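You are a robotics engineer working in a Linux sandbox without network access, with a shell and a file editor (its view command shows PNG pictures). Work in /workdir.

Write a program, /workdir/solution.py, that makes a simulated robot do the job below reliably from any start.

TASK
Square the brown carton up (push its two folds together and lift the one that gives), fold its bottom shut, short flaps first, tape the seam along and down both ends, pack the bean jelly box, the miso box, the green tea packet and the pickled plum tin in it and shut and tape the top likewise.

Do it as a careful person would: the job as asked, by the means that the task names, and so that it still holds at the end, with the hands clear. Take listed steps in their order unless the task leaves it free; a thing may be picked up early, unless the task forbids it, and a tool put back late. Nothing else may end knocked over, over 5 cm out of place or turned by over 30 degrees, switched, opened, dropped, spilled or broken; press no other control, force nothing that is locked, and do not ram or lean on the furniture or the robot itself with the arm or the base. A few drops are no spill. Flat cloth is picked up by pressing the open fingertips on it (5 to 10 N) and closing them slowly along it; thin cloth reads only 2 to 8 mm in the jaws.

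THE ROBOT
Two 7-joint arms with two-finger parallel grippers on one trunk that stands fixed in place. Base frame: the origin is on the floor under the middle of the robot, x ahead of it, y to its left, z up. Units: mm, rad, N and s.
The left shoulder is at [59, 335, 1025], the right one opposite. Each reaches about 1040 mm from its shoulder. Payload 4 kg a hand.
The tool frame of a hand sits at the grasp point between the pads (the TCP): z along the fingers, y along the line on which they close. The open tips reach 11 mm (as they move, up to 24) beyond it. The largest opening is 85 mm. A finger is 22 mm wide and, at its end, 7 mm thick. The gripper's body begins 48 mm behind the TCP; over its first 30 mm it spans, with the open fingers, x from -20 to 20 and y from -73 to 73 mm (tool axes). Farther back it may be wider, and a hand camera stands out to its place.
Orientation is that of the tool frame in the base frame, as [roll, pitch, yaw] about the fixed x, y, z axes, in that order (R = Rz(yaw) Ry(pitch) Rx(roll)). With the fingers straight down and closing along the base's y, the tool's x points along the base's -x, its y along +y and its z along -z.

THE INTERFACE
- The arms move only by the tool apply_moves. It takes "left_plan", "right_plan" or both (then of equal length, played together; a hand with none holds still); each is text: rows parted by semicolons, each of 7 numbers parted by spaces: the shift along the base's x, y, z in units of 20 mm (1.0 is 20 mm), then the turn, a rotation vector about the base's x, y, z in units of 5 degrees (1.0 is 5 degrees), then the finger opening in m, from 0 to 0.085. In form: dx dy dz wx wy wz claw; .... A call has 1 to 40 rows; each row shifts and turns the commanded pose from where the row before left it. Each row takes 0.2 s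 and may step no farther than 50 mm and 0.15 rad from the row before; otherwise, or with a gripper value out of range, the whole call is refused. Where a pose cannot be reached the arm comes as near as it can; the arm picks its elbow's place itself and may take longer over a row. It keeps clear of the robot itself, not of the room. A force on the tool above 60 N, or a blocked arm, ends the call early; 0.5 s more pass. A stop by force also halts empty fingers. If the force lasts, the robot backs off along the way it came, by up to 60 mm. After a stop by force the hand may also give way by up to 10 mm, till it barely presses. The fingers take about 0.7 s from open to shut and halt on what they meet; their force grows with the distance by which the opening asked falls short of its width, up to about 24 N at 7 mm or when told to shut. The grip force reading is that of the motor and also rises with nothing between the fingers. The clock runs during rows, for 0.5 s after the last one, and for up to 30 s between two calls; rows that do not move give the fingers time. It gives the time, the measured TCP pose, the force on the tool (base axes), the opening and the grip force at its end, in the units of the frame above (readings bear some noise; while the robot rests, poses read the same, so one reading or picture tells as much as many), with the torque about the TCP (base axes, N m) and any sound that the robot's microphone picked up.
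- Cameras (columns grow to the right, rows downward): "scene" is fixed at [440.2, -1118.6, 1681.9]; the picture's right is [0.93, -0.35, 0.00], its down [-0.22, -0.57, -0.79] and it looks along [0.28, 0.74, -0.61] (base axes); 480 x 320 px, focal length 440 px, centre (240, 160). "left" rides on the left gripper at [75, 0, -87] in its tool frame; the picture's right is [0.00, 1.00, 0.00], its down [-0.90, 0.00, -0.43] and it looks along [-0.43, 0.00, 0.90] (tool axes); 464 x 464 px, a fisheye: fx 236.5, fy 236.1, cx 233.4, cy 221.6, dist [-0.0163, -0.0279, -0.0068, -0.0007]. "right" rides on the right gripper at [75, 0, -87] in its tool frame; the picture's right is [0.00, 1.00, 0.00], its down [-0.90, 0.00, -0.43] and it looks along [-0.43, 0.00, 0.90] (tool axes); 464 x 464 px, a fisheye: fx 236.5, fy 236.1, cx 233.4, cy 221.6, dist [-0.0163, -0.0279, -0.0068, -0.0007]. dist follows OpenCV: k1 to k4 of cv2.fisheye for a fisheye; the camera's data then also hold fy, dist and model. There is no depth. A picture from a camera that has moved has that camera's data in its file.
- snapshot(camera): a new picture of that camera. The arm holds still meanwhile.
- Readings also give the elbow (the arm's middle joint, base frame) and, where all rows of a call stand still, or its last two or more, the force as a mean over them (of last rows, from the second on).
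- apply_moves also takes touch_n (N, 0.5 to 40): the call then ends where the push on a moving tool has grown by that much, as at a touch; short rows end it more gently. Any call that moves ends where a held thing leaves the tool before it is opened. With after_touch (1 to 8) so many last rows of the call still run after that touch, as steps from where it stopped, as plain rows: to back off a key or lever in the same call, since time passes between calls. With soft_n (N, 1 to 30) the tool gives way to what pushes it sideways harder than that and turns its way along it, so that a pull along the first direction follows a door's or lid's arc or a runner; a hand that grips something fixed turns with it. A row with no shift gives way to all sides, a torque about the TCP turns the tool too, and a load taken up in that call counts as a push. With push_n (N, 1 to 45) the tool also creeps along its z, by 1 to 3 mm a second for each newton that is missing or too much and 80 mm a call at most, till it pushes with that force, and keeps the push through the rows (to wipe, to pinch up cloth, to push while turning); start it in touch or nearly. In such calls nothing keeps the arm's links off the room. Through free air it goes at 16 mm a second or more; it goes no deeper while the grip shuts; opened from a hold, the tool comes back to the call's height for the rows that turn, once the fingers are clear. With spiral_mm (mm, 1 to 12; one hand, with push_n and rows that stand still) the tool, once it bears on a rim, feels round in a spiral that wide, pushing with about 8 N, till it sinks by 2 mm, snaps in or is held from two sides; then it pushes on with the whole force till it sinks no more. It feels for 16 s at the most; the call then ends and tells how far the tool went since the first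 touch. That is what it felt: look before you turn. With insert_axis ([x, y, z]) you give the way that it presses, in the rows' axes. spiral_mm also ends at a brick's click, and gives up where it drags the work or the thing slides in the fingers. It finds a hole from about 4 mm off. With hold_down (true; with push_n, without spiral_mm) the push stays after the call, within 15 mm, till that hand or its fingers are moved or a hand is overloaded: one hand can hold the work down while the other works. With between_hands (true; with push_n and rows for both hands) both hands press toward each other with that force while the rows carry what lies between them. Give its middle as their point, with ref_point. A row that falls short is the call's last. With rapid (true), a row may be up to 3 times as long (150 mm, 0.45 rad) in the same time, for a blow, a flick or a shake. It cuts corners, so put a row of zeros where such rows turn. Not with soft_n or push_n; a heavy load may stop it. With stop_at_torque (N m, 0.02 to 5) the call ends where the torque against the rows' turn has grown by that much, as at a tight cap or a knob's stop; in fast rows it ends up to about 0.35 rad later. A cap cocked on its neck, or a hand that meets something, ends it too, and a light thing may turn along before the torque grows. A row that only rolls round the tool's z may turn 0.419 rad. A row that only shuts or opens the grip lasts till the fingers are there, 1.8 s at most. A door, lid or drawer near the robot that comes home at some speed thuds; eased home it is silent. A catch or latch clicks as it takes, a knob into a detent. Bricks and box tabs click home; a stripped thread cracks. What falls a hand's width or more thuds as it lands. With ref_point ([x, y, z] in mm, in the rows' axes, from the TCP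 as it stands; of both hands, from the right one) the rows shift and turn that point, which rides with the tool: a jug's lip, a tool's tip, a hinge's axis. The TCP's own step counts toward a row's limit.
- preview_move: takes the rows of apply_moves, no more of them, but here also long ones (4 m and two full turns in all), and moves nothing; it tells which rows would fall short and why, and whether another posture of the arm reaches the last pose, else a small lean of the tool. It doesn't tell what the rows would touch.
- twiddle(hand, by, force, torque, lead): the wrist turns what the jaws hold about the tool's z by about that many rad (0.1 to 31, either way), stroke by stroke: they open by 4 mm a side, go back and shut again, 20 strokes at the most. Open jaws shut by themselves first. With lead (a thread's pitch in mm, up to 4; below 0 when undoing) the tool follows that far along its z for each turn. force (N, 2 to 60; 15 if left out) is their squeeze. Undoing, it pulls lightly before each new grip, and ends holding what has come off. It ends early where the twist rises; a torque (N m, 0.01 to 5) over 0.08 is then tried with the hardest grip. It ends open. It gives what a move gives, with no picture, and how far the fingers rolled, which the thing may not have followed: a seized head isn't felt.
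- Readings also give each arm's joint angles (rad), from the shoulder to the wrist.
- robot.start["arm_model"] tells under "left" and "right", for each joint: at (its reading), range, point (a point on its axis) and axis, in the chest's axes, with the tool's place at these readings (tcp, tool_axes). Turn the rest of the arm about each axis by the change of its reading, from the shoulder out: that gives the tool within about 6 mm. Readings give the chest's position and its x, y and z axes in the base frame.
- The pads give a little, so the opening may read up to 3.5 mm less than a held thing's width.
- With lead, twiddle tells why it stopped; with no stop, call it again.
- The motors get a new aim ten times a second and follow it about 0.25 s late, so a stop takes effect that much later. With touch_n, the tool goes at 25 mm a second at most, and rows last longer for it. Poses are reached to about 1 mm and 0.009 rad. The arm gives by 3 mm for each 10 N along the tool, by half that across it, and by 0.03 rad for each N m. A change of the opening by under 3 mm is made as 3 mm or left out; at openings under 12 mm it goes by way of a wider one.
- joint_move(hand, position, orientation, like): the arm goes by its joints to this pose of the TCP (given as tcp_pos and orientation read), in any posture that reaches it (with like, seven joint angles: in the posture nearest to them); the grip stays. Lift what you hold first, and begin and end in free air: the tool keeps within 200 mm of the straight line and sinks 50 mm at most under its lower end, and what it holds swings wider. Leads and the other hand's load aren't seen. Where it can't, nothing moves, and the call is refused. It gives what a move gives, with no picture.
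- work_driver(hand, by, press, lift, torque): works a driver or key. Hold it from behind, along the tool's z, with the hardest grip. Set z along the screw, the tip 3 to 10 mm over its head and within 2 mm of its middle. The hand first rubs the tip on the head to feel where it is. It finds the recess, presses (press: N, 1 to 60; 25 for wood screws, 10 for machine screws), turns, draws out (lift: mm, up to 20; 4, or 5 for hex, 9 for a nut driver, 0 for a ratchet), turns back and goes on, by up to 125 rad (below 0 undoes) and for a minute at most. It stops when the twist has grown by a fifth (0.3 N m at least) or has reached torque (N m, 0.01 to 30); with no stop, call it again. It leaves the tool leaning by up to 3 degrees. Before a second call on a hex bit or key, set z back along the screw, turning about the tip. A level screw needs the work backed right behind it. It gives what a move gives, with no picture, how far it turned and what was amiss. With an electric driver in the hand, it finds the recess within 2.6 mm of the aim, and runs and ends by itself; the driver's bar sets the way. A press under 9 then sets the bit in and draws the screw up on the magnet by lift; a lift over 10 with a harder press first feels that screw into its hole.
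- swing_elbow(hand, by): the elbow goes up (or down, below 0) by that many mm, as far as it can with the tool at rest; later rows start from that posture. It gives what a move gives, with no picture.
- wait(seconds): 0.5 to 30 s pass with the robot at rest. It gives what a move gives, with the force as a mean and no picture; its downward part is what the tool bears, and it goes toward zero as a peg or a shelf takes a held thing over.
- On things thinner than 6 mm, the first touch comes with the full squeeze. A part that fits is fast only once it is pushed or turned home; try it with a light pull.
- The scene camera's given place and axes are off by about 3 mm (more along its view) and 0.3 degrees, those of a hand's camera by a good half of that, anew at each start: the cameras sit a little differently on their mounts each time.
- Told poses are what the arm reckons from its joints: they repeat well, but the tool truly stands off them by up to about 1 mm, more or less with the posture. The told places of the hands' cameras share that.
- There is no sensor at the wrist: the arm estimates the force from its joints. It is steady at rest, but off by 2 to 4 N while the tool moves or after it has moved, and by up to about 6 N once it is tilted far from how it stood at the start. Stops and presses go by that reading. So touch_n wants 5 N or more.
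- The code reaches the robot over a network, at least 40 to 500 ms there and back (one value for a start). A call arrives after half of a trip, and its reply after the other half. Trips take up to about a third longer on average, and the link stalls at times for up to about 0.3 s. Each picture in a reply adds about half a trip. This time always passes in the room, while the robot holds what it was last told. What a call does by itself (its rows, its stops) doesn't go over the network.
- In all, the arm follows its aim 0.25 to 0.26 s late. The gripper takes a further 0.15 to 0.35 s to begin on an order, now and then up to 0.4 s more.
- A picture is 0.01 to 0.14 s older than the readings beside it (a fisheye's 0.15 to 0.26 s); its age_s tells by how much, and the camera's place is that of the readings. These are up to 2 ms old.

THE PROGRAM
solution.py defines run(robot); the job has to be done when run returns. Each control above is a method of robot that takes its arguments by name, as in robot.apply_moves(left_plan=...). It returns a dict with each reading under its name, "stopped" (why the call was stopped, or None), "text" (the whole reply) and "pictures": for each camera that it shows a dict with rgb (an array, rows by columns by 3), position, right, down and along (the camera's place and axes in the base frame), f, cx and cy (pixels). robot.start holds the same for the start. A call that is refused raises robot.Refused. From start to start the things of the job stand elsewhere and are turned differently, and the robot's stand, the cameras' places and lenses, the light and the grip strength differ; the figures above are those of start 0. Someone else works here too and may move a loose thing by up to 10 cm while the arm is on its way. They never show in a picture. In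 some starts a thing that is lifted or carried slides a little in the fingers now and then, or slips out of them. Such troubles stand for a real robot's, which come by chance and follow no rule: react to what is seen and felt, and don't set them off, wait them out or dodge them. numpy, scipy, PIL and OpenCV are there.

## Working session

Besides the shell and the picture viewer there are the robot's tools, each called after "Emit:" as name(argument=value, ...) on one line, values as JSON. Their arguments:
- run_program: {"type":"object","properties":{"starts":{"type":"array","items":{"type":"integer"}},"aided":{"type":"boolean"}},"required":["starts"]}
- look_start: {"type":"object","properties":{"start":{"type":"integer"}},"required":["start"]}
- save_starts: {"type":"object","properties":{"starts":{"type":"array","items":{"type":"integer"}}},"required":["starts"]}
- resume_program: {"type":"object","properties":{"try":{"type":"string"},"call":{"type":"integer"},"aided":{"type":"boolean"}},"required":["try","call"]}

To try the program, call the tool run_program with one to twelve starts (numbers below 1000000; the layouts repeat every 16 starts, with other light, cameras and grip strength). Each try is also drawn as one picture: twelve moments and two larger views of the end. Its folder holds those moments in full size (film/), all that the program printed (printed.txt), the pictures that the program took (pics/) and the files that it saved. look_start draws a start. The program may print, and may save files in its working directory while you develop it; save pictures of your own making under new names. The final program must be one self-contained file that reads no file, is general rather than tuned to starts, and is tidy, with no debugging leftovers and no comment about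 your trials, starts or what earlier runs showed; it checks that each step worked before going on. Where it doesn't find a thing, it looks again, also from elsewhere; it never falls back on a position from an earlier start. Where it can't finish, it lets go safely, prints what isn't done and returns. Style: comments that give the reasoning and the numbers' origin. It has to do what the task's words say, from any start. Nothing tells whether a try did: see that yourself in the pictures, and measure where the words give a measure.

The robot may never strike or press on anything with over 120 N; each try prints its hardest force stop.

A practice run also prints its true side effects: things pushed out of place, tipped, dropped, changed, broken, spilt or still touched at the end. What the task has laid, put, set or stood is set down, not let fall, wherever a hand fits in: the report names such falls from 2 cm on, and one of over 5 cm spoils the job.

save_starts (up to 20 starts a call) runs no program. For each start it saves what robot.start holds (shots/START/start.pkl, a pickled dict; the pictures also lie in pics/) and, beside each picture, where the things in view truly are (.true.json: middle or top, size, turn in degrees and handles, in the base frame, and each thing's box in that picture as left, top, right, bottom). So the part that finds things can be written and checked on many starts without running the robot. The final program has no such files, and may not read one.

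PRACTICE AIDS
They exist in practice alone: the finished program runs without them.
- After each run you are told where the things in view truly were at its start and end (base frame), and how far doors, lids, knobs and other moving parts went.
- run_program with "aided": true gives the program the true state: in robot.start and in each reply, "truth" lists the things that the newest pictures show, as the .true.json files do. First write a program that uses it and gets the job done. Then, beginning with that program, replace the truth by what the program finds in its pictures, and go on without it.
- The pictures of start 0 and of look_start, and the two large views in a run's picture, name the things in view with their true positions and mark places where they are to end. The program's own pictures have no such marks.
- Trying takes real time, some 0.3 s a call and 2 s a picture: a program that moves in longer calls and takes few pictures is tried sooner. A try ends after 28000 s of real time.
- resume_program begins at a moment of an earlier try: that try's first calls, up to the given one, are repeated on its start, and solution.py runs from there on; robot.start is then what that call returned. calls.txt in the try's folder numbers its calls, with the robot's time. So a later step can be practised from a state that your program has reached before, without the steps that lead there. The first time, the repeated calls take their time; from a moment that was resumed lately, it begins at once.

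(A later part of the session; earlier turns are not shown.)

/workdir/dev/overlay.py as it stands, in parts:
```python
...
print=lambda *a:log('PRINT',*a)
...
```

View /workdir/tmp/m.png

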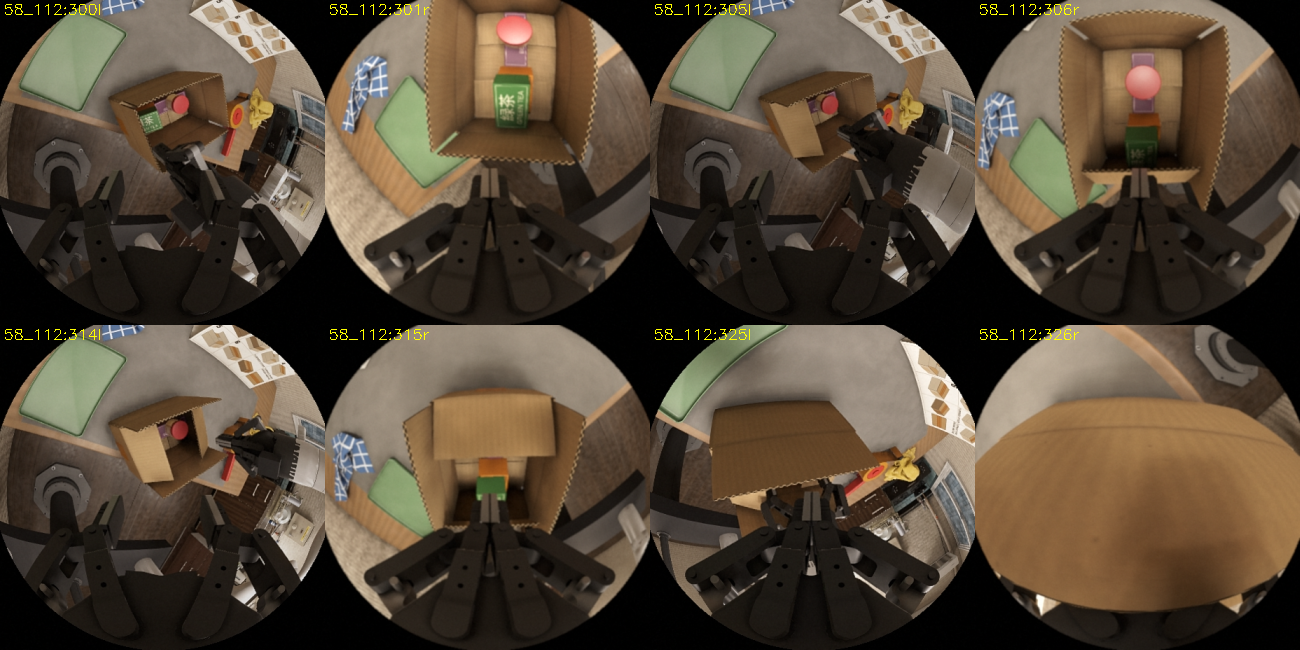

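```bash
cd /workdir; cat runs/04[4-9]*/log.txt runs/05*/log.txt | grep "REFUSED joint_move" | python3 -c "
import sys,re,numpy as np
R=[]
for l in sys.stdin:
    m=re.findall(r'\[([^\]]*)\]',l)
    if len(m)==2:
        a,b=(np.array(eval(x)) for x in m); R.append((abs(b[5]),'LR'['right' in l],a,b,l.split('joint_move ')[1][:22]))
R.sort(key=lambda r:r[0]); print(len(R))
for r in R: print(r[1],'j6 %.2f>%.2f j4 %.2f>%.2f j2 %.2f>%.2f step %.2f'%(r[2][5],r[3][5],r[2][3],r[3][3],r[2][1],r[3][1],np.abs(r[2]-r[3]).max()),'' if 'no way' in r[4] else r[4])
" | head -70; cat dev/mock.py | head -70
```

```text
36
R j6 -0.82>0.04 j4 1.29>0.97 j2 0.62>0.80 step 0.86 
R j6 -0.82>0.07 j4 1.37>0.97 j2 0.60>0.81 step 0.89 
R j6 -0.93>-0.08 j4 1.44>1.10 j2 0.15>0.59 step 0.85 
R j6 0.11>-0.09 j4 2.14>2.20 j2 0.54>0.56 step 0.91 
R j6 0.23>-0.11 j4 0.74>0.74 j2 1.00>1.03 step 0.48 
R j6 0.05>-0.12 j4 1.68>1.68 j2 0.70>0.68 step 0.69 
R j6 0.32>0.12 j4 2.08>2.14 j2 0.53>0.55 step 0.87 
R j6 0.50>-0.12 j4 0.60>0.70 j2 1.08>1.14 step 0.62 
R j6 0.10>-0.15 j4 1.61>1.64 j2 0.73>0.71 step 0.63 
R j6 0.22>-0.19 j4 0.73>0.70 j2 1.27>1.18 step 0.54 
R j6 0.36>-0.22 j4 0.67>0.70 j2 1.15>1.18 step 0.82 
R j6 0.34>-0.23 j4 0.66>0.69 j2 1.12>1.10 step 0.94 
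R j6 0.30>-0.24 j4 0.66>0.71 j2 1.11>1.10 step 0.78 
R j6 0.11>-0.26 j4 0.72>0.68 j2 1.28>1.20 step 0.53 
L j6 0.58>0.31 j4 1.64>1.75 j2 0.44>0.51 step 0.69 
L j6 0.26>0.32 j4 1.75>1.75 j2 0.49>0.52 step 0.07 
R j6 0.14>-0.35 j4 0.79>0.75 j2 1.09>1.10 step 0.77 
L j6 0.52>0.40 j4 1.70>1.76 j2 0.57>0.56 step 0.23 
L j6 0.42>0.42 j4 1.69>1.74 j2 0.51>0.57 step 0.06 
L j6 0.33>0.51 j4 2.00>1.60 j2 0.76>0.65 step 0.54 
L j6 0.82>0.51 j4 1.54>1.70 j2 0.54>0.61 step 0.89 
L j6 0.42>0.55 j4 2.03>1.69 j2 0.80>0.66 step 0.54 
R j6 0.04>0.91 j4 0.97>0.66 j2 0.80>0.98 step 0.89 
R j6 0.05>0.95 j4 0.98>0.58 j2 0.82>1.01 step 0.90 
R j6 1.13>1.21 j4 1.69>1.95 j2 1.13>1.13 step 0.90 
R j6 1.13>1.22 j4 1.59>1.87 j2 1.10>1.11 step 0.88 
R j6 -1.17>-1.25 j4 1.45>1.35 j2 0.58>0.88 step 0.79 
R j6 1.28>1.35 j4 1.43>1.64 j2 1.09>1.03 step 0.86 
R j6 1.45>1.50 j4 1.20>1.06 j2 0.47>0.56 step 0.14 
R j6 1.61>1.55 j4 1.08>0.93 j2 0.62>0.67 step 0.59 
R j6 -1.20>-1.56 j4 1.76>1.76 j2 0.58>0.94 step 0.62 
R j6 1.57>1.57 j4 1.08>1.09 j2 0.52>0.54 step 0.03 
R j6 -1.29>-1.68 j4 1.69>1.96 j2 0.56>0.87 step 0.86 
L j6 1.13>1.69 j4 1.38>0.69 j2 0.21>0.77 step 0.69 
R j6 -0.99>-1.75 j4 2.27>2.19 j2 0.25>0.53 step 0.76 
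R j6 1.63>1.79 j4 1.07>0.85 j2 0.61>0.52 step 0.22 
import sys,json,pickle,glob,re,time,os; sys.path.insert(0,'/workdir/dev'); os.environ['OMP_NUM_THREADS']=os.environ['OPENBLAS_NUM_THREADS']='1'
import numpy as np, build
from scipy.spatial.transform import Rotation as Rot
def make(i,last=99,noise=0,seed=0):
    G={}; exec(compile(build.dev(last,verbose=False,mock=True),'sol','exec'),G); st=pickle.load(open(f'/workdir/shots/{i}/start.pkl','rb')); rng=np.random.default_rng(seed)
    class R:
        class Refused(Exception): pass
        def __init__(s):
            s.start=st; s.arm={h:G['Arm'](st,h) for h in G['HANDS']}; s.q={h:np.array(st[h+'_joint angles']) for h in s.arm}; s.g={h:85 for h in s.arm}; s.t=0
            s.cmd={h:(np.array(st[h+'_tcp_pos']),Rot.from_euler('xyz',st[h+'_orientation']).as_matrix()) for h in s.arm}
        def out(s):
            o=dict(text='',stopped=None,clock=s.t)
            for h in s.arm: o.update({h+'_tcp_pos':s.cmd[h][0],h+'_orientation':Rot.from_matrix(s.cmd[h][1]).as_euler('xyz'),h+'_finger_gap':s.g[h],h+'_force':[0,0,0],h+'_joint angles':s.q[h],h+'_finger_force':0})
            return o
        def apply_moves(s,**k):
            for h in s.arm:
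                if h+'_plan' in k:
                    rows=np.array([[float(x) for x in r.split()] for r in k[h+'_plan'].split(';')])
                    for r in rows:
                        s.cmd[h]=(s.cmd[h][0]+r[:3]*20,Rot.from_rotvec(np.radians(r[3:6]*5)).as_matrix()@s.cmd[h][1]); s.g[h]=max(r[6]*1000,20*(h in G['JOB'][0].bot.carrying))
                        s.q[h]=s.arm[h].track(s.q[h][None],*s.cmd[h],2)[0][0]
            s.t+=len(rows)*.2+.8; return s.out()
        def wait(s,seconds): s.t+=seconds; return s.out()
        def joint_move(s,hand,position,orientation,like):
            s.q[hand]=np.array(like); s.cmd[hand]=(np.array(position),Rot.from_euler('xyz',orientation).as_matrix()); s.t+=3.3; return s.out()
    J=G['Job']; L=json.load(open(f'/workdir/dev/layouts/{i}.json')); T=L['T']
    def survey(s):
        s.room=G['Room'](np.array(L['room'][0]),L['room'][1]); tt=G['true_thing']
        s.things={t.name:t for t in [tt(n,T[n]) for n in ('red tape gun','green tray',*G['GOODS'])]}
        s.carton=G['truth_carton'](T,None); s.carton.flaps=np.nan_to_num(s.carton.flaps)
    J.survey=survey
    if os.environ.get('STAND'):
        def stand(s): s.carton=G['Carton'](s.spot,G['turn'](G['Z'],s.seam),90).resting()
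        J.square=stand; qt=J.quarter_turn; J.quarter_turn=lambda s,i,e=None:qt(s,i,e) if i else None
    for n in dir(J):
        if n.startswith('see_'): setattr(J,n,lambda s,*a,**k:90 if 0 else True)
        if n.startswith('check_'): setattr(J,n,lambda s,*a,**k:True)
    J.see_flaps=lambda s,w:s.carton.flaps[1,w].min()
    return G,R()
def one(a):
    i,last=a; G,r=make(i,last); t=time.time(); G['run'](r); open(f'/workdir/tmp/mock{i}.txt','w').write('\n'.join(G['LOG'])+'\n'); L=G['LOG']
    sc=[];k=None
    for l in L:
        if l.startswith('=='): k=l.split()[1]
        if l.startswith(' plan'):
            v=float(re.search(r'=(\d\.\d\d)',l).group(1))
            if v<.65: sc.append('%s:%s=%.2f'%(k,l.split()[1],v))
    f=max([n for n,l in enumerate(L) if 'PLAN FAIL' in l],default=None); sc+=['SLID']*sum('plan slide' in l for l in L)
    return '%2d %s %s | %s (%.0fs)'%(i,next((l.strip() for l in L if 'spot' in l),''),' '.join(sc),L[-1][:700],time.time()-t)+(''.join('\n     '+l[:250] for l in L[f:-1]) if f and 'no way' in L[-1] or "get at" in L[-1] else '')
if __name__=='__main__':
    from multiprocessing import Pool
    ids=[int(x) for x in sys.argv[1].split(',')] if sys.argv[1]!='all' else range(16); last=int(sys.argv[2]) if len(sys.argv)>2 else 99
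    for s in Pool(2).imap(one,[(i,last) for i in ids]): print(s,flush=True)
```

```bash
cd /workdir && wc -l src/*.py && cat src/10_geometry.py src/20_body.py src/30_things.py
```

```text
   143 src/10_geometry.py
   178 src/20_body.py
   185 src/30_things.py
   223 src/40_planner.py
   148 src/50_motion.py
   254 src/60_vision.py
   449 src/70_plans.py
   574 src/80_job.py
    11 src/90_run.py
  2165 total
"""Squares a flat carton, shuts and tapes its bottom, packs it, and shuts and tapes its top.

Every step looks (a model of the thing is fitted to the hands' pictures), plans (many ways
of holding the hands are tried against a model of the room and the robot), acts, and checks.
Lengths are in mm and angles in degrees, except for joint angles (rad).
"""
import contextlib
import copy
import itertools
import re

import cv2
import numpy as np
from scipy.spatial.distance import cdist
from scipy.spatial.transform import Rotation

X, Y, Z = np.eye(3)
NOTHING = np.zeros((0, 15))     # no blocks
HANDS = ("left", "right")
OTHER = {"left": "right", "right": "left"}
SIDE = {"left": 1, "right": -1}


class Trouble(Exception):
    """A step could not be planned, was stopped, or did not have its effect."""


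class NoWay(Trouble):
    """No pose or route was found for a step; nothing has been touched."""


class Slipped(Trouble):
    """A carried thing has left the fingers."""


# ---------------------------------------------------------------------------------------
# Geometry. All of it broadcasts, so that hundreds of candidates are handled at once.
# ---------------------------------------------------------------------------------------

def vec(*parts):
    return np.stack(np.broadcast_arrays(*parts), -1).astype(float)


def col(numbers):
    return np.asarray(numbers, float)[..., None]


def norm(v):
    return np.linalg.norm(v, axis=-1)


def unit(v):
    return v / col(norm(v))


def dot(a, b):
    return (a * b).sum(-1)


def cosd(angle):
    return np.cos(np.radians(angle))


def sind(angle):
    return np.sin(np.radians(angle))


def heading(angle):
    return vec(cosd(angle), sind(angle), 0)


def bearing(v):
    return np.degrees(np.arctan2(v[..., 1], v[..., 0]))


def wrap(angle, period=360):
    return (angle + period / 2) % period - period / 2


def level(point, z=0.0):
    """The point at another height."""
    return vec(point[..., 0], point[..., 1], z)


def turn(axis, angle):
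    """The matrix of a turn about a unit axis."""
    k = np.cross(np.eye(3), np.asarray(axis, float)[..., None, :])
    return np.eye(3) + col(col(sind(angle))) * k + col(col(1 - cosd(angle))) * (k @ k)


def apply(matrix, v):
    return (matrix @ col(v))[..., 0]


def flip(matrix):
    return np.swapaxes(matrix, -1, -2)


def frame(z, y):
    """Axes with this z, and y as near to the given one as can be."""
    z, y = np.broadcast_arrays(unit(z), y)
    y = unit(y - z * col(dot(y, z)))
    return np.stack([np.cross(y, z), y, z], -1)


def rotvec(matrix):
    return Rotation.from_matrix(matrix).as_rotvec()


def between(start, end, step, angle):
    """Poses (place, axes) from after start up to end, at most step mm and angle rad apart."""
    shift, spin = end[0] - start[0], rotvec(end[1] @ flip(start[1]))
    return max(1, int(np.ceil(max(norm(shift).max() / step, norm(spin).max() / angle) - 1e-6))), \
        lambda t: (start[0] + shift * t, Rotation.from_rotvec(spin * t).as_matrix() @ start[1])


def solid(centre, axes, half):
    """A block as one row: centre, axes, half sizes."""
    return np.concatenate([centre, np.ravel(axes), half])[None]


def corners(solids):
    signs = np.array(list(itertools.product((-1, 1), repeat=3)))
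    return solids[:, None, :3] + (signs * solids[:, None, 12:]) @ flip(solids[:, 3:12].reshape(-1, 3, 3))


def distance(points, solids, matters=np.inf):
    """How far each point is from the nearest block (below 0 inside one); beyond matters, at least that far."""
    flat = points.reshape(-1, 3).astype(np.float32).T
    axes = flip(solids[:, 3:12].reshape(-1, 3, 3)).astype(np.float32)
    middle, half = apply(axes, solids[:, :3]).astype(np.float32), solids[:, 12:].astype(np.float32)
    low, high = flat.min(1), flat.max(1)
    least = (np.abs(axes @ (high + low) / 2 - middle) - np.abs(axes) @ (high - low) / 2 - half).max(1)
    near = least <= max(matters, least.min())
    over = [np.abs(axes[near, i] @ flat - middle[near, i, None]) - half[near, i, None] for i in range(3)]
    outside = np.sqrt(sum(np.maximum(o, 0) ** 2 for o in over))
    inside = np.minimum(np.maximum(np.maximum(over[0], over[1]), over[2]), 0)
    return (outside + inside).min(0).reshape(points.shape[:-1])


def distance_to_balls(points, balls):
    """How far each point is from the nearest ball (rows of x, y, z, radius)."""
    return (cdist(balls[:, :3], points.reshape(-1, 3)) - balls[:, 3:4]).min(0).reshape(points.shape[:-1])


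# ---------------------------------------------------------------------------------------
# The robot's body, as balls: rows of x, y, z, radius, and the room that is wanted round it.
# ---------------------------------------------------------------------------------------

TIP_WIDTH, TIP_THICK = 22.0, 7.3
WRIST = 310.0               # from the wrist's centre to the TCP, by the arm model
REACH = (245.0, 728.0)      # from the shoulder to the wrist's centre, at the elbow's two limits


def tip_reach(gap):
    """How far the tips stand beyond the TCP: 11 mm when open, 23.5 when shut, on an arc."""
    return np.interp(gap, [0, 20, 40, 60, 85], [23.5, 23.3, 22, 18.5, 11])


# Tool frame. The camera's outer face (x = 96) and the box opposite (x = -52.5) were measured
# by touch, the rest in pictures of the hand.
HAND_BODY = np.array(
    [(0, y, -64, 19, 10) for y in (-18, 0, 18)]
    + [(0, 0, -102, 34, 14), (0, 0, -130, 38, 16), (0, 0, -165, 44, 20), (56, 0, -112, 17, 14)]
    + [(x, y, z, 9, 10) for x, z in ((70, -90), (87, -91), (87, -107)) for y in (-12, 12)]
    + [(-42, y, z, 10.5, 10) for y in (-15, 15) for z in (-93, -110)]
    + [(x, y, -152, 24, 14) for x, y in ((58, -34), (58, 0), (58, 34), (28, -28), (28, 28))]
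    + [(0, 0, z, 47, 25) for z in (-205, -250)], float)


def hand_balls(gap):
    """The hand at an opening. The tips' balls are mere points, as tips are meant to touch."""
    end, pad = tip_reach(gap), gap / 2 + TIP_THICK / 2
    crank = np.interp(gap, [0, 40, 60, 85], [39, 18, 8, -7])    # the linkage's first link, 32 mm long
    knuckle, knuckle_z = 30.6 + 31.7 * cosd(crank), -83.5 + 31.7 * sind(crank)
    joint, joint_z = gap / 2 + 25, end - 51
    finger = [(7.3, pad, end - 3.7, 0, 3.6), (7.3, pad, end - 15, 2, 3.6), (7.3, pad + 1, end - 28, 4, 3.6),
              (6, pad + 7, end - 40, 8, 5), (7, joint, joint_z, 7, 7),
              (7, (joint + knuckle) / 2, (joint_z + knuckle_z) / 2, 7, 8), (7, knuckle, knuckle_z, 7, 8)]
    both = [(sx * x, sy * y, z, r, room) for x, y, z, r, room in finger for sx in (-1, 1) for sy in (-1, 1)]
    return np.vstack([both, HAND_BODY])


# The links: (from joint, to joint, share of the way, radius, room). The elbow wants the most
# room, since the robot picks its place itself and may differ a little from the plan.
LINKS = np.array([(1, 3, 0.4, 52, 25), (1, 3, 0.6, 48, 30), (1, 3, 0.8, 52, 40), (1, 3, 1.0, 64, 45),
                  (3, 5, 0.3, 50, 40), (3, 5, 0.55, 48, 35), (3, 5, 0.8, 48, 30), (3, 5, 1.0, 55, 30)])


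class Arm:
    """One arm's kinematics, for many postures at once."""

    def __init__(self, start, hand):
        model = start["arm_model"][hand]
        chest = np.array(start["chest position"], float)
        axes = Rotation.from_matrix(np.array(start["chest axes"], float).T).as_matrix()
        self.at = np.array(model["at"])
        self.low, self.high = np.array(model["range"]).T
        self.points = np.array(model["point"]) @ axes.T + chest
        self.axes = unit(np.array(model["axis"]) @ axes.T)
        self.tcp = axes @ np.array(model["tcp"]) + chest
        self.tool = axes @ Rotation.from_matrix(np.array(model["tool_axes"]).T).as_matrix()
        self.shoulder = self.points[1]
        self.load = np.zeros((0, 5))    # what the hand holds, as balls in the tool frame

    def forward(self, q):
        """The TCP, the tool's axes, and a point on and the direction of each joint's axis."""
        spins = turn(self.axes, np.degrees(q - self.at))
        spin, shift = np.tile(np.eye(3), (len(q), 1, 1)), np.zeros((len(q), 3))
        points, axes = np.empty((2, len(q), 7, 3))
        for i in range(7):
            points[:, i], axes[:, i] = spin @ self.points[i] + shift, spin @ self.axes[i]
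            spin = spin @ spins[:, i]
            shift = points[:, i] - spin @ self.points[i]
        return spin @ self.tcp + shift, spin @ self.tool, points, axes

    def track(self, q, place, tool, rounds, damping=1e-4):
        """Goes to a pose with the least joint motion, as the robot does in its rows.

        Gives the postures, what is left of the error (mm; a rad counts as 300), and the joints' places.
        """
        for left in range(rounds, -1, -1):
            now, axes, points, joint_axes = self.forward(q)
            spin = tool @ flip(axes)
            skew = (spin - flip(spin))[:, [2, 0, 1], [1, 2, 0]] / 2
            angle = np.arctan2(norm(skew), (np.trace(spin, axis1=1, axis2=2) - 1) / 2)
            error = np.hstack([(place - now) / 1000, 0.3 * skew * col(angle / (norm(skew) + 1e-9))])
            if not left:
                return q, norm(error) * 1000, points
            jac = np.concatenate([np.cross(joint_axes, now[:, None] - points) / 1000, joint_axes * 0.3], 2)
            step = apply(jac, np.linalg.solve(flip(jac) @ jac + damping * np.eye(6), col(error))[..., 0])
            q = q + step * np.minimum(1, 0.6 / (np.abs(step).max(1, keepdims=True) + 1e-9))

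    def stretch(self, place, tool):
        """How well a pose lies within reach: 1 is comfortable, 0 is at the limit."""
        span = norm(place - WRIST * tool[..., 2] - self.shoulder)
        return np.minimum((REACH[1] - span) / 30, (span - REACH[0]) / 40)

    def ease(self, q, through=False):
        """The same for the joints' limits and the straight postures, which the robot doesn't like to pass."""
        limits = np.delete(np.minimum(q - self.low, self.high - q), 3, 1) / (0.4, 0.3, 0.4, 0.4, 0.2, 0.5)
        return np.min([limits.min(1), np.abs(q[:, 5]) / 0.3 + through, q[:, 1] / 0.15, q[:, 3] / 0.15], 0)

    @staticmethod
    def elbow_rise(points):
        """How far the elbow stands above the line from shoulder to wrist. joint_move shuns less than 35 mm."""
        line, upper = unit(points[:, 5] - points[:, 1]), points[:, 3] - points[:, 1]
        return upper[:, 2] - line[:, 2] * dot(upper, line)

    def hand(self, gap):
        return np.vstack([hand_balls(gap), self.load])

    @staticmethod
    def links(points):
        a, b = LINKS[:, :2].astype(int).T
        return points[:, a] + (points[:, b] - points[:, a]) * LINKS[:, 2:3]

    def body(self, q, gap):
        """The centres of all balls for each posture (links first), and their radius and room."""
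        place, tool, points, _ = self.forward(q)
        hand = self.hand(gap)
        centres = np.concatenate([self.links(points), place[:, None] + hand[:, :3] @ flip(tool)], 1)
        return centres, np.vstack([LINKS[:, 3:], hand[:, 3:]])

    def balls(self, q, gap):
        """One posture, as rows of x, y, z, radius."""
        centres, sizes = self.body(q[None], gap)
        return np.hstack([centres[0], sizes[:, :1]])


def aim(azimuth, lean, roll=0):
    """Tool axes for a hand that leans from upright toward an azimuth.

    With no roll the fingers close along a level line and the camera is on the upper side.
    """
    upright = np.column_stack([-X, Y, -Z])
    return turn(Z, azimuth) @ turn(Y, lean) @ upright @ turn(Z, roll)


def touch(point, tool, gap, toward, finger=0):
    """The pose in which the tips, going toward a direction, first meet something at a point.

    finger is +1 or -1 for the one finger on that side of the tool's y, or 0 for both.
    Within 5 degrees of flat, the middle of an edge counts instead of its corner.
    """
    lead = np.clip(12 * apply(flip(tool), toward), -1, 1)
    middle = finger * (gap + TIP_THICK) / 2
    half = np.where(finger == 0, gap / 2 + TIP_THICK, TIP_THICK / 2)
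    corner = vec(lead[..., 0] * TIP_WIDTH / 2, middle + lead[..., 1] * half, tip_reach(gap))
    return Pose(point - apply(tool, corner), tool, gap)


class Pose:
    """A hand's place, axes and opening.

    press is added to the place only when the move is made: the arm is springy (about
    0.75 mm for each N), so aiming past a surface sets the force on it.
    """

    def __init__(self, place, tool, gap, press=np.zeros(3)):
        self.place, self.tool, self.gap, self.press = place, tool, gap, press

    def __add__(self, shift):
        return Pose(self.place + shift, self.tool, self.gap, self.press)

    def __sub__(self, shift):
        return self + -shift

    def pressing(self, press):
        return Pose(self.place, self.tool, self.gap, press)

    def opened(self, gap):
        return Pose(self.place, self.tool, gap, self.press)

    def back(self, length):
        """Drawn back along the fingers."""
        return self - self.tool[..., 2] * length

    def carried(self, spin, start, end):
        """Moved with a thing that turns by spin while its point start goes to end."""
        return Pose(end + apply(spin, self.place - start), spin @ self.tool, self.gap, apply(spin, self.press))


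# ---------------------------------------------------------------------------------------
# The things of the job. Their sizes are the makers' and were checked in pictures.
# ---------------------------------------------------------------------------------------

TABLE = 740.0
LONG, WIDE, HIGH, FLAP, CARD = 220.0, 150.0, 101.0, 76.0, 3.2   # the carton, inside; its flaps; its card
SUNK = 4.0      # the short flaps' creases lie this much lower, so that the long flaps shut over them
SLOT = 3.0      # what is cut away at each side of a flap


class Carton:
    """Its axes run along the long walls, across them, and toward the end whose flaps are flaps[1].

    Walls 0 to 3 face -across, +along, +across and -along. skew is the angle between a long
    and a short wall (2 when flat, 90 when square); a flap is at 0 when open and 90 when shut.
    """

    name, colours = "carton", ["card"] * 12

    def __init__(self, centre, axes, skew, flaps=None):
        self.centre, self.axes, self.skew = centre, axes, skew
        self.flaps = np.zeros((2, 4)) if flaps is None else flaps

    def but(self, **changes):
        other = copy.copy(self)
        other.__dict__.update(changes)
        return other

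    def folded(self, walls, angle):
        """With the upper flaps of these walls at that angle."""
        flaps = self.flaps.copy()
        flaps[1, walls] = angle
        return self.but(flaps=flaps)

    def wall(self, i):
        """The middle of a wall's inner face, its outward direction, and half its length and height."""
        along, across, _ = self.axes.T
        sign = 1 if i in (1, 2) else -1
        if i % 2:
            out = along * sind(self.skew) + across * cosd(self.skew)
            return self.centre + sign * along * LONG / 2, sign * out, WIDE / 2, HIGH / 2 - SUNK
        short = across * sind(self.skew) - along * cosd(self.skew)
        return self.centre + sign * short * WIDE / 2, sign * across, LONG / 2, HIGH / 2

    def flap(self, i, end=1):
        """The middle of a flap's crease, the direction to its tip, and the way its outer face looks."""
        middle, out, _, height = self.wall(i)
        up, angle = self.axes[:, 2] * (2 * end - 1), self.flaps[end, i]
        return middle + up * height, up * cosd(angle) - out * sind(angle), out * cosd(angle) + up * sind(angle)

    def on_flap(self, i, radius, shift):
        """A point on an upper flap's outer face, radius from its crease, and the way into that face."""
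        crease, tip, out = self.flap(i)
        return crease + col(radius) * tip + CARD * out + shift, -out

    def solids(self):
        """For each wall: the wall, its flaps[0] and its flaps[1]."""
        plates = []
        for i in range(4):
            middle, out, length, height = self.wall(i)
            plates.append(solid(middle + out * CARD / 2, frame(out, self.axes[:, 2]), (length, height, CARD / 2)))
            for end in (0, 1):
                crease, tip, out = self.flap(i, end)
                plates.append(solid(crease + tip * FLAP / 2 + out * CARD / 2, frame(out, tip),
                                    (length - SLOT, FLAP / 2, CARD / 2)))
        return np.vstack(plates)

    looks = solids

    def moved(self, numbers):
        """Shifted along x and y, turned about the upright, and skewed, unless it lies flat."""
        carton = self.turned(turn(Z, numbers[2]), self.centre + level(numbers))
        return carton.but(skew=self.skew + numbers[3] * (self.skew > 5)).resting()

    def resting(self):
        return self.but(centre=self.centre + Z * (TABLE - corners(self.solids())[..., 2].min()))

    def turned(self, spin, centre):
        return self.but(centre=centre, axes=spin @ self.axes)

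    def facing(self, yaw):
        """The same standing carton, named so that flaps[1] are the upper ones and along is nearest to yaw."""
        along, across, up = self.axes.T
        flaps, skew = self.flaps, self.skew
        if up[2] < 0:
            across, up, flaps, skew = -across, -up, flaps[::-1, [2, 1, 0, 3]], 180 - skew
        if along @ heading(yaw) < 0:
            along, across, flaps = -along, -across, flaps[:, [2, 3, 0, 1]]
        return Carton(self.centre, np.column_stack([along, across, up]), skew, flaps)


def block(size, centre=(0, 0, 0), yaw=0):
    return solid(np.array(centre, float), turn(Z, yaw), np.array(size, float) / 2)


def drum(diameter, height, centre=(0, 0, 0), count=4):
    """An upright cylinder, as so many crossed blocks."""
    return np.vstack([block((diameter, diameter * np.tan(np.pi / 2 / count), height), centre, k * 180 / count) for k in range(count)])


GUN, TRAY, TRAY_FLOOR = "tape gun", "tray", 4.0
JELLY, MISO, TEA, TIN = GOODS = ("bean jelly box", "miso box", "green tea packet", "pickled plum tin")

# The tape gun's frame: x from the handle to the head, z up as it lies on its side, 29 mm above the table.
GUN_HEIGHT, HANDLE_Y = 29.0, -18.0
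ROLL, ROLL_RADIUS = np.array([38.0, 9.0, 0.0]), 54.0
ROLLER, ROLLER_RADIUS = np.array([142.0, -50.5, 0.0]), 12.0
HANDLE = block((130, 22, 34), (-88, HANDLE_Y, 0))
GUN_BALLS = np.array(
    [(x, HANDLE_Y, 0, 17, 15) for x in (-138, -108, -78)]
    + [(*(ROLL + heading(a) * (ROLL_RADIUS - 14))[:2], z, 14, 6) for a in range(0, 360, 40) for z in (-15, 15)]
    + [(*ROLLER[:2], z, 0, 4) for z in (-22, 0, 22)]
    + [(x, y, z, r, 2) for x, y, r in ((128, -27, 0), (105, -30, 8)) for z in (-22, 22)], float)

# For each thing: the blocks that it fills, and, with their colours, those by which it is known in pictures.
SHAPES = {name: (block(size), [(block(size), colour)]) for name, size, colour in (
    (JELLY, (110, 38, 28), "purple"), (MISO, (70, 52, 40), "orange"), (TEA, (75, 48, 36), "deep green"))}
SHAPES[TIN] = drum(52, 43), [(drum(52, 10, (0, 0, 16.5), 7), "red")]    # its lid; the rest is a mirror
SHAPES[TRAY] = block((200, 240, 14)), [(block((194, 234, 12)), "green")]
SHAPES[GUN] = (np.vstack([HANDLE, drum(2 * ROLL_RADIUS, 58, ROLL), block((76, 44, 58), (118, -40, 0), -10)]),
               [(HANDLE, "red"), (drum(74, 49, ROLL, 7), "red")]
               + [(block((18, 19, 48), ROLL + heading(a) * (ROLL_RADIUS - 9), a), "orange") for a in range(0, 360, 20)])


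class Thing:
    """A rigid thing, by its name and where its frame is."""

    def __init__(self, name, centre, axes):
        self.name, self.centre, self.axes = name, centre, axes
        self.colours = [colour for blocks, colour in SHAPES[name][1] for _ in blocks]

    def place(self, blocks, grow=0.0):
        return np.hstack([self.centre + blocks[:, :3] @ self.axes.T,
                          (self.axes @ blocks[:, 3:12].reshape(-1, 3, 3)).reshape(-1, 9), blocks[:, 12:] + grow])

    def solids(self, grow=0.0):
        return self.place(SHAPES[self.name][0], grow)

    def looks(self):
        return self.place(np.vstack([blocks for blocks, _ in SHAPES[self.name][1]]))

    def turned(self, spin, centre):
        return Thing(self.name, centre, spin @ self.axes)

    def moved(self, numbers):
        return self.turned(turn(Z, numbers[2]), self.centre + level(numbers))

    def outline(self):
        """Its length, width and height as it lies, and the bearing of its length."""
        size = 2 * SHAPES[self.name][0][0, 12:] if self.name != TIN else np.array([52.0, 52.0, 43.0])
        upright = np.abs(self.axes[2]).argmax()
        length, width = sorted({0, 1, 2} - {upright}, key=lambda axis: -size[axis])
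        return size[[length, width, upright]], bearing(self.axes[:, length])

    def resting(self, floor=TABLE):
        return Thing(self.name, self.centre + Z * (floor - corners(self.solids())[..., 2].min()), self.axes)


def near(one, other, mm=8, degrees=4):
    return norm(one.centre - other.centre) < mm and np.degrees(norm(rotvec(one.axes @ other.axes.T))) < degrees


class Room:
    """The table by its front left corner, where it meets the side wall, and the way into its depth."""

    def __init__(self, corner, yaw):
        self.corner, self.yaw = level(corner, TABLE), yaw
        self.deep, self.leftward = heading(yaw), heading(yaw + 90)
        at = lambda depth, left, z: self.corner + self.deep * depth + self.leftward * left + Z * z
        self.table = block((1000, 2000, 200), at(500, -1000, -100), yaw)
        self.rest = np.vstack([
            block((5000, 400, 3000), at(0, 190, 0), yaw),           # the wall, taken 10 mm nearer
            block((560, 2000, 640), at(720, -1000, 0), yaw),        # the instruction card and all behind it
            block((400, 4000, 3000), at(880, -1000, 0), yaw),       # the back wall
            block((1200, 400, 3000), at(400, -1700, 0), yaw),       # the furniture beyond the table's right end
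            block((4000, 4000, 400), (0, 0, 1900)),                 # nothing is known of what is higher up
            block((170, 380, 80), at(385, -230, 0), yaw),           # the cloth behind the tray
            block((400, 440, 1000), (-230, 0, TABLE + 500)),        # the robot's trunk, between its arms
            block((320, 910, 200), (0, 0, TABLE - 100)),            # the robot's stand and its arms' feet
            block((100, 110, 640), (59, 332, TABLE)), block((100, 110, 640), (59, -332, TABLE))])

    def depth(self, points):
        return (points - self.corner) @ self.deep
```

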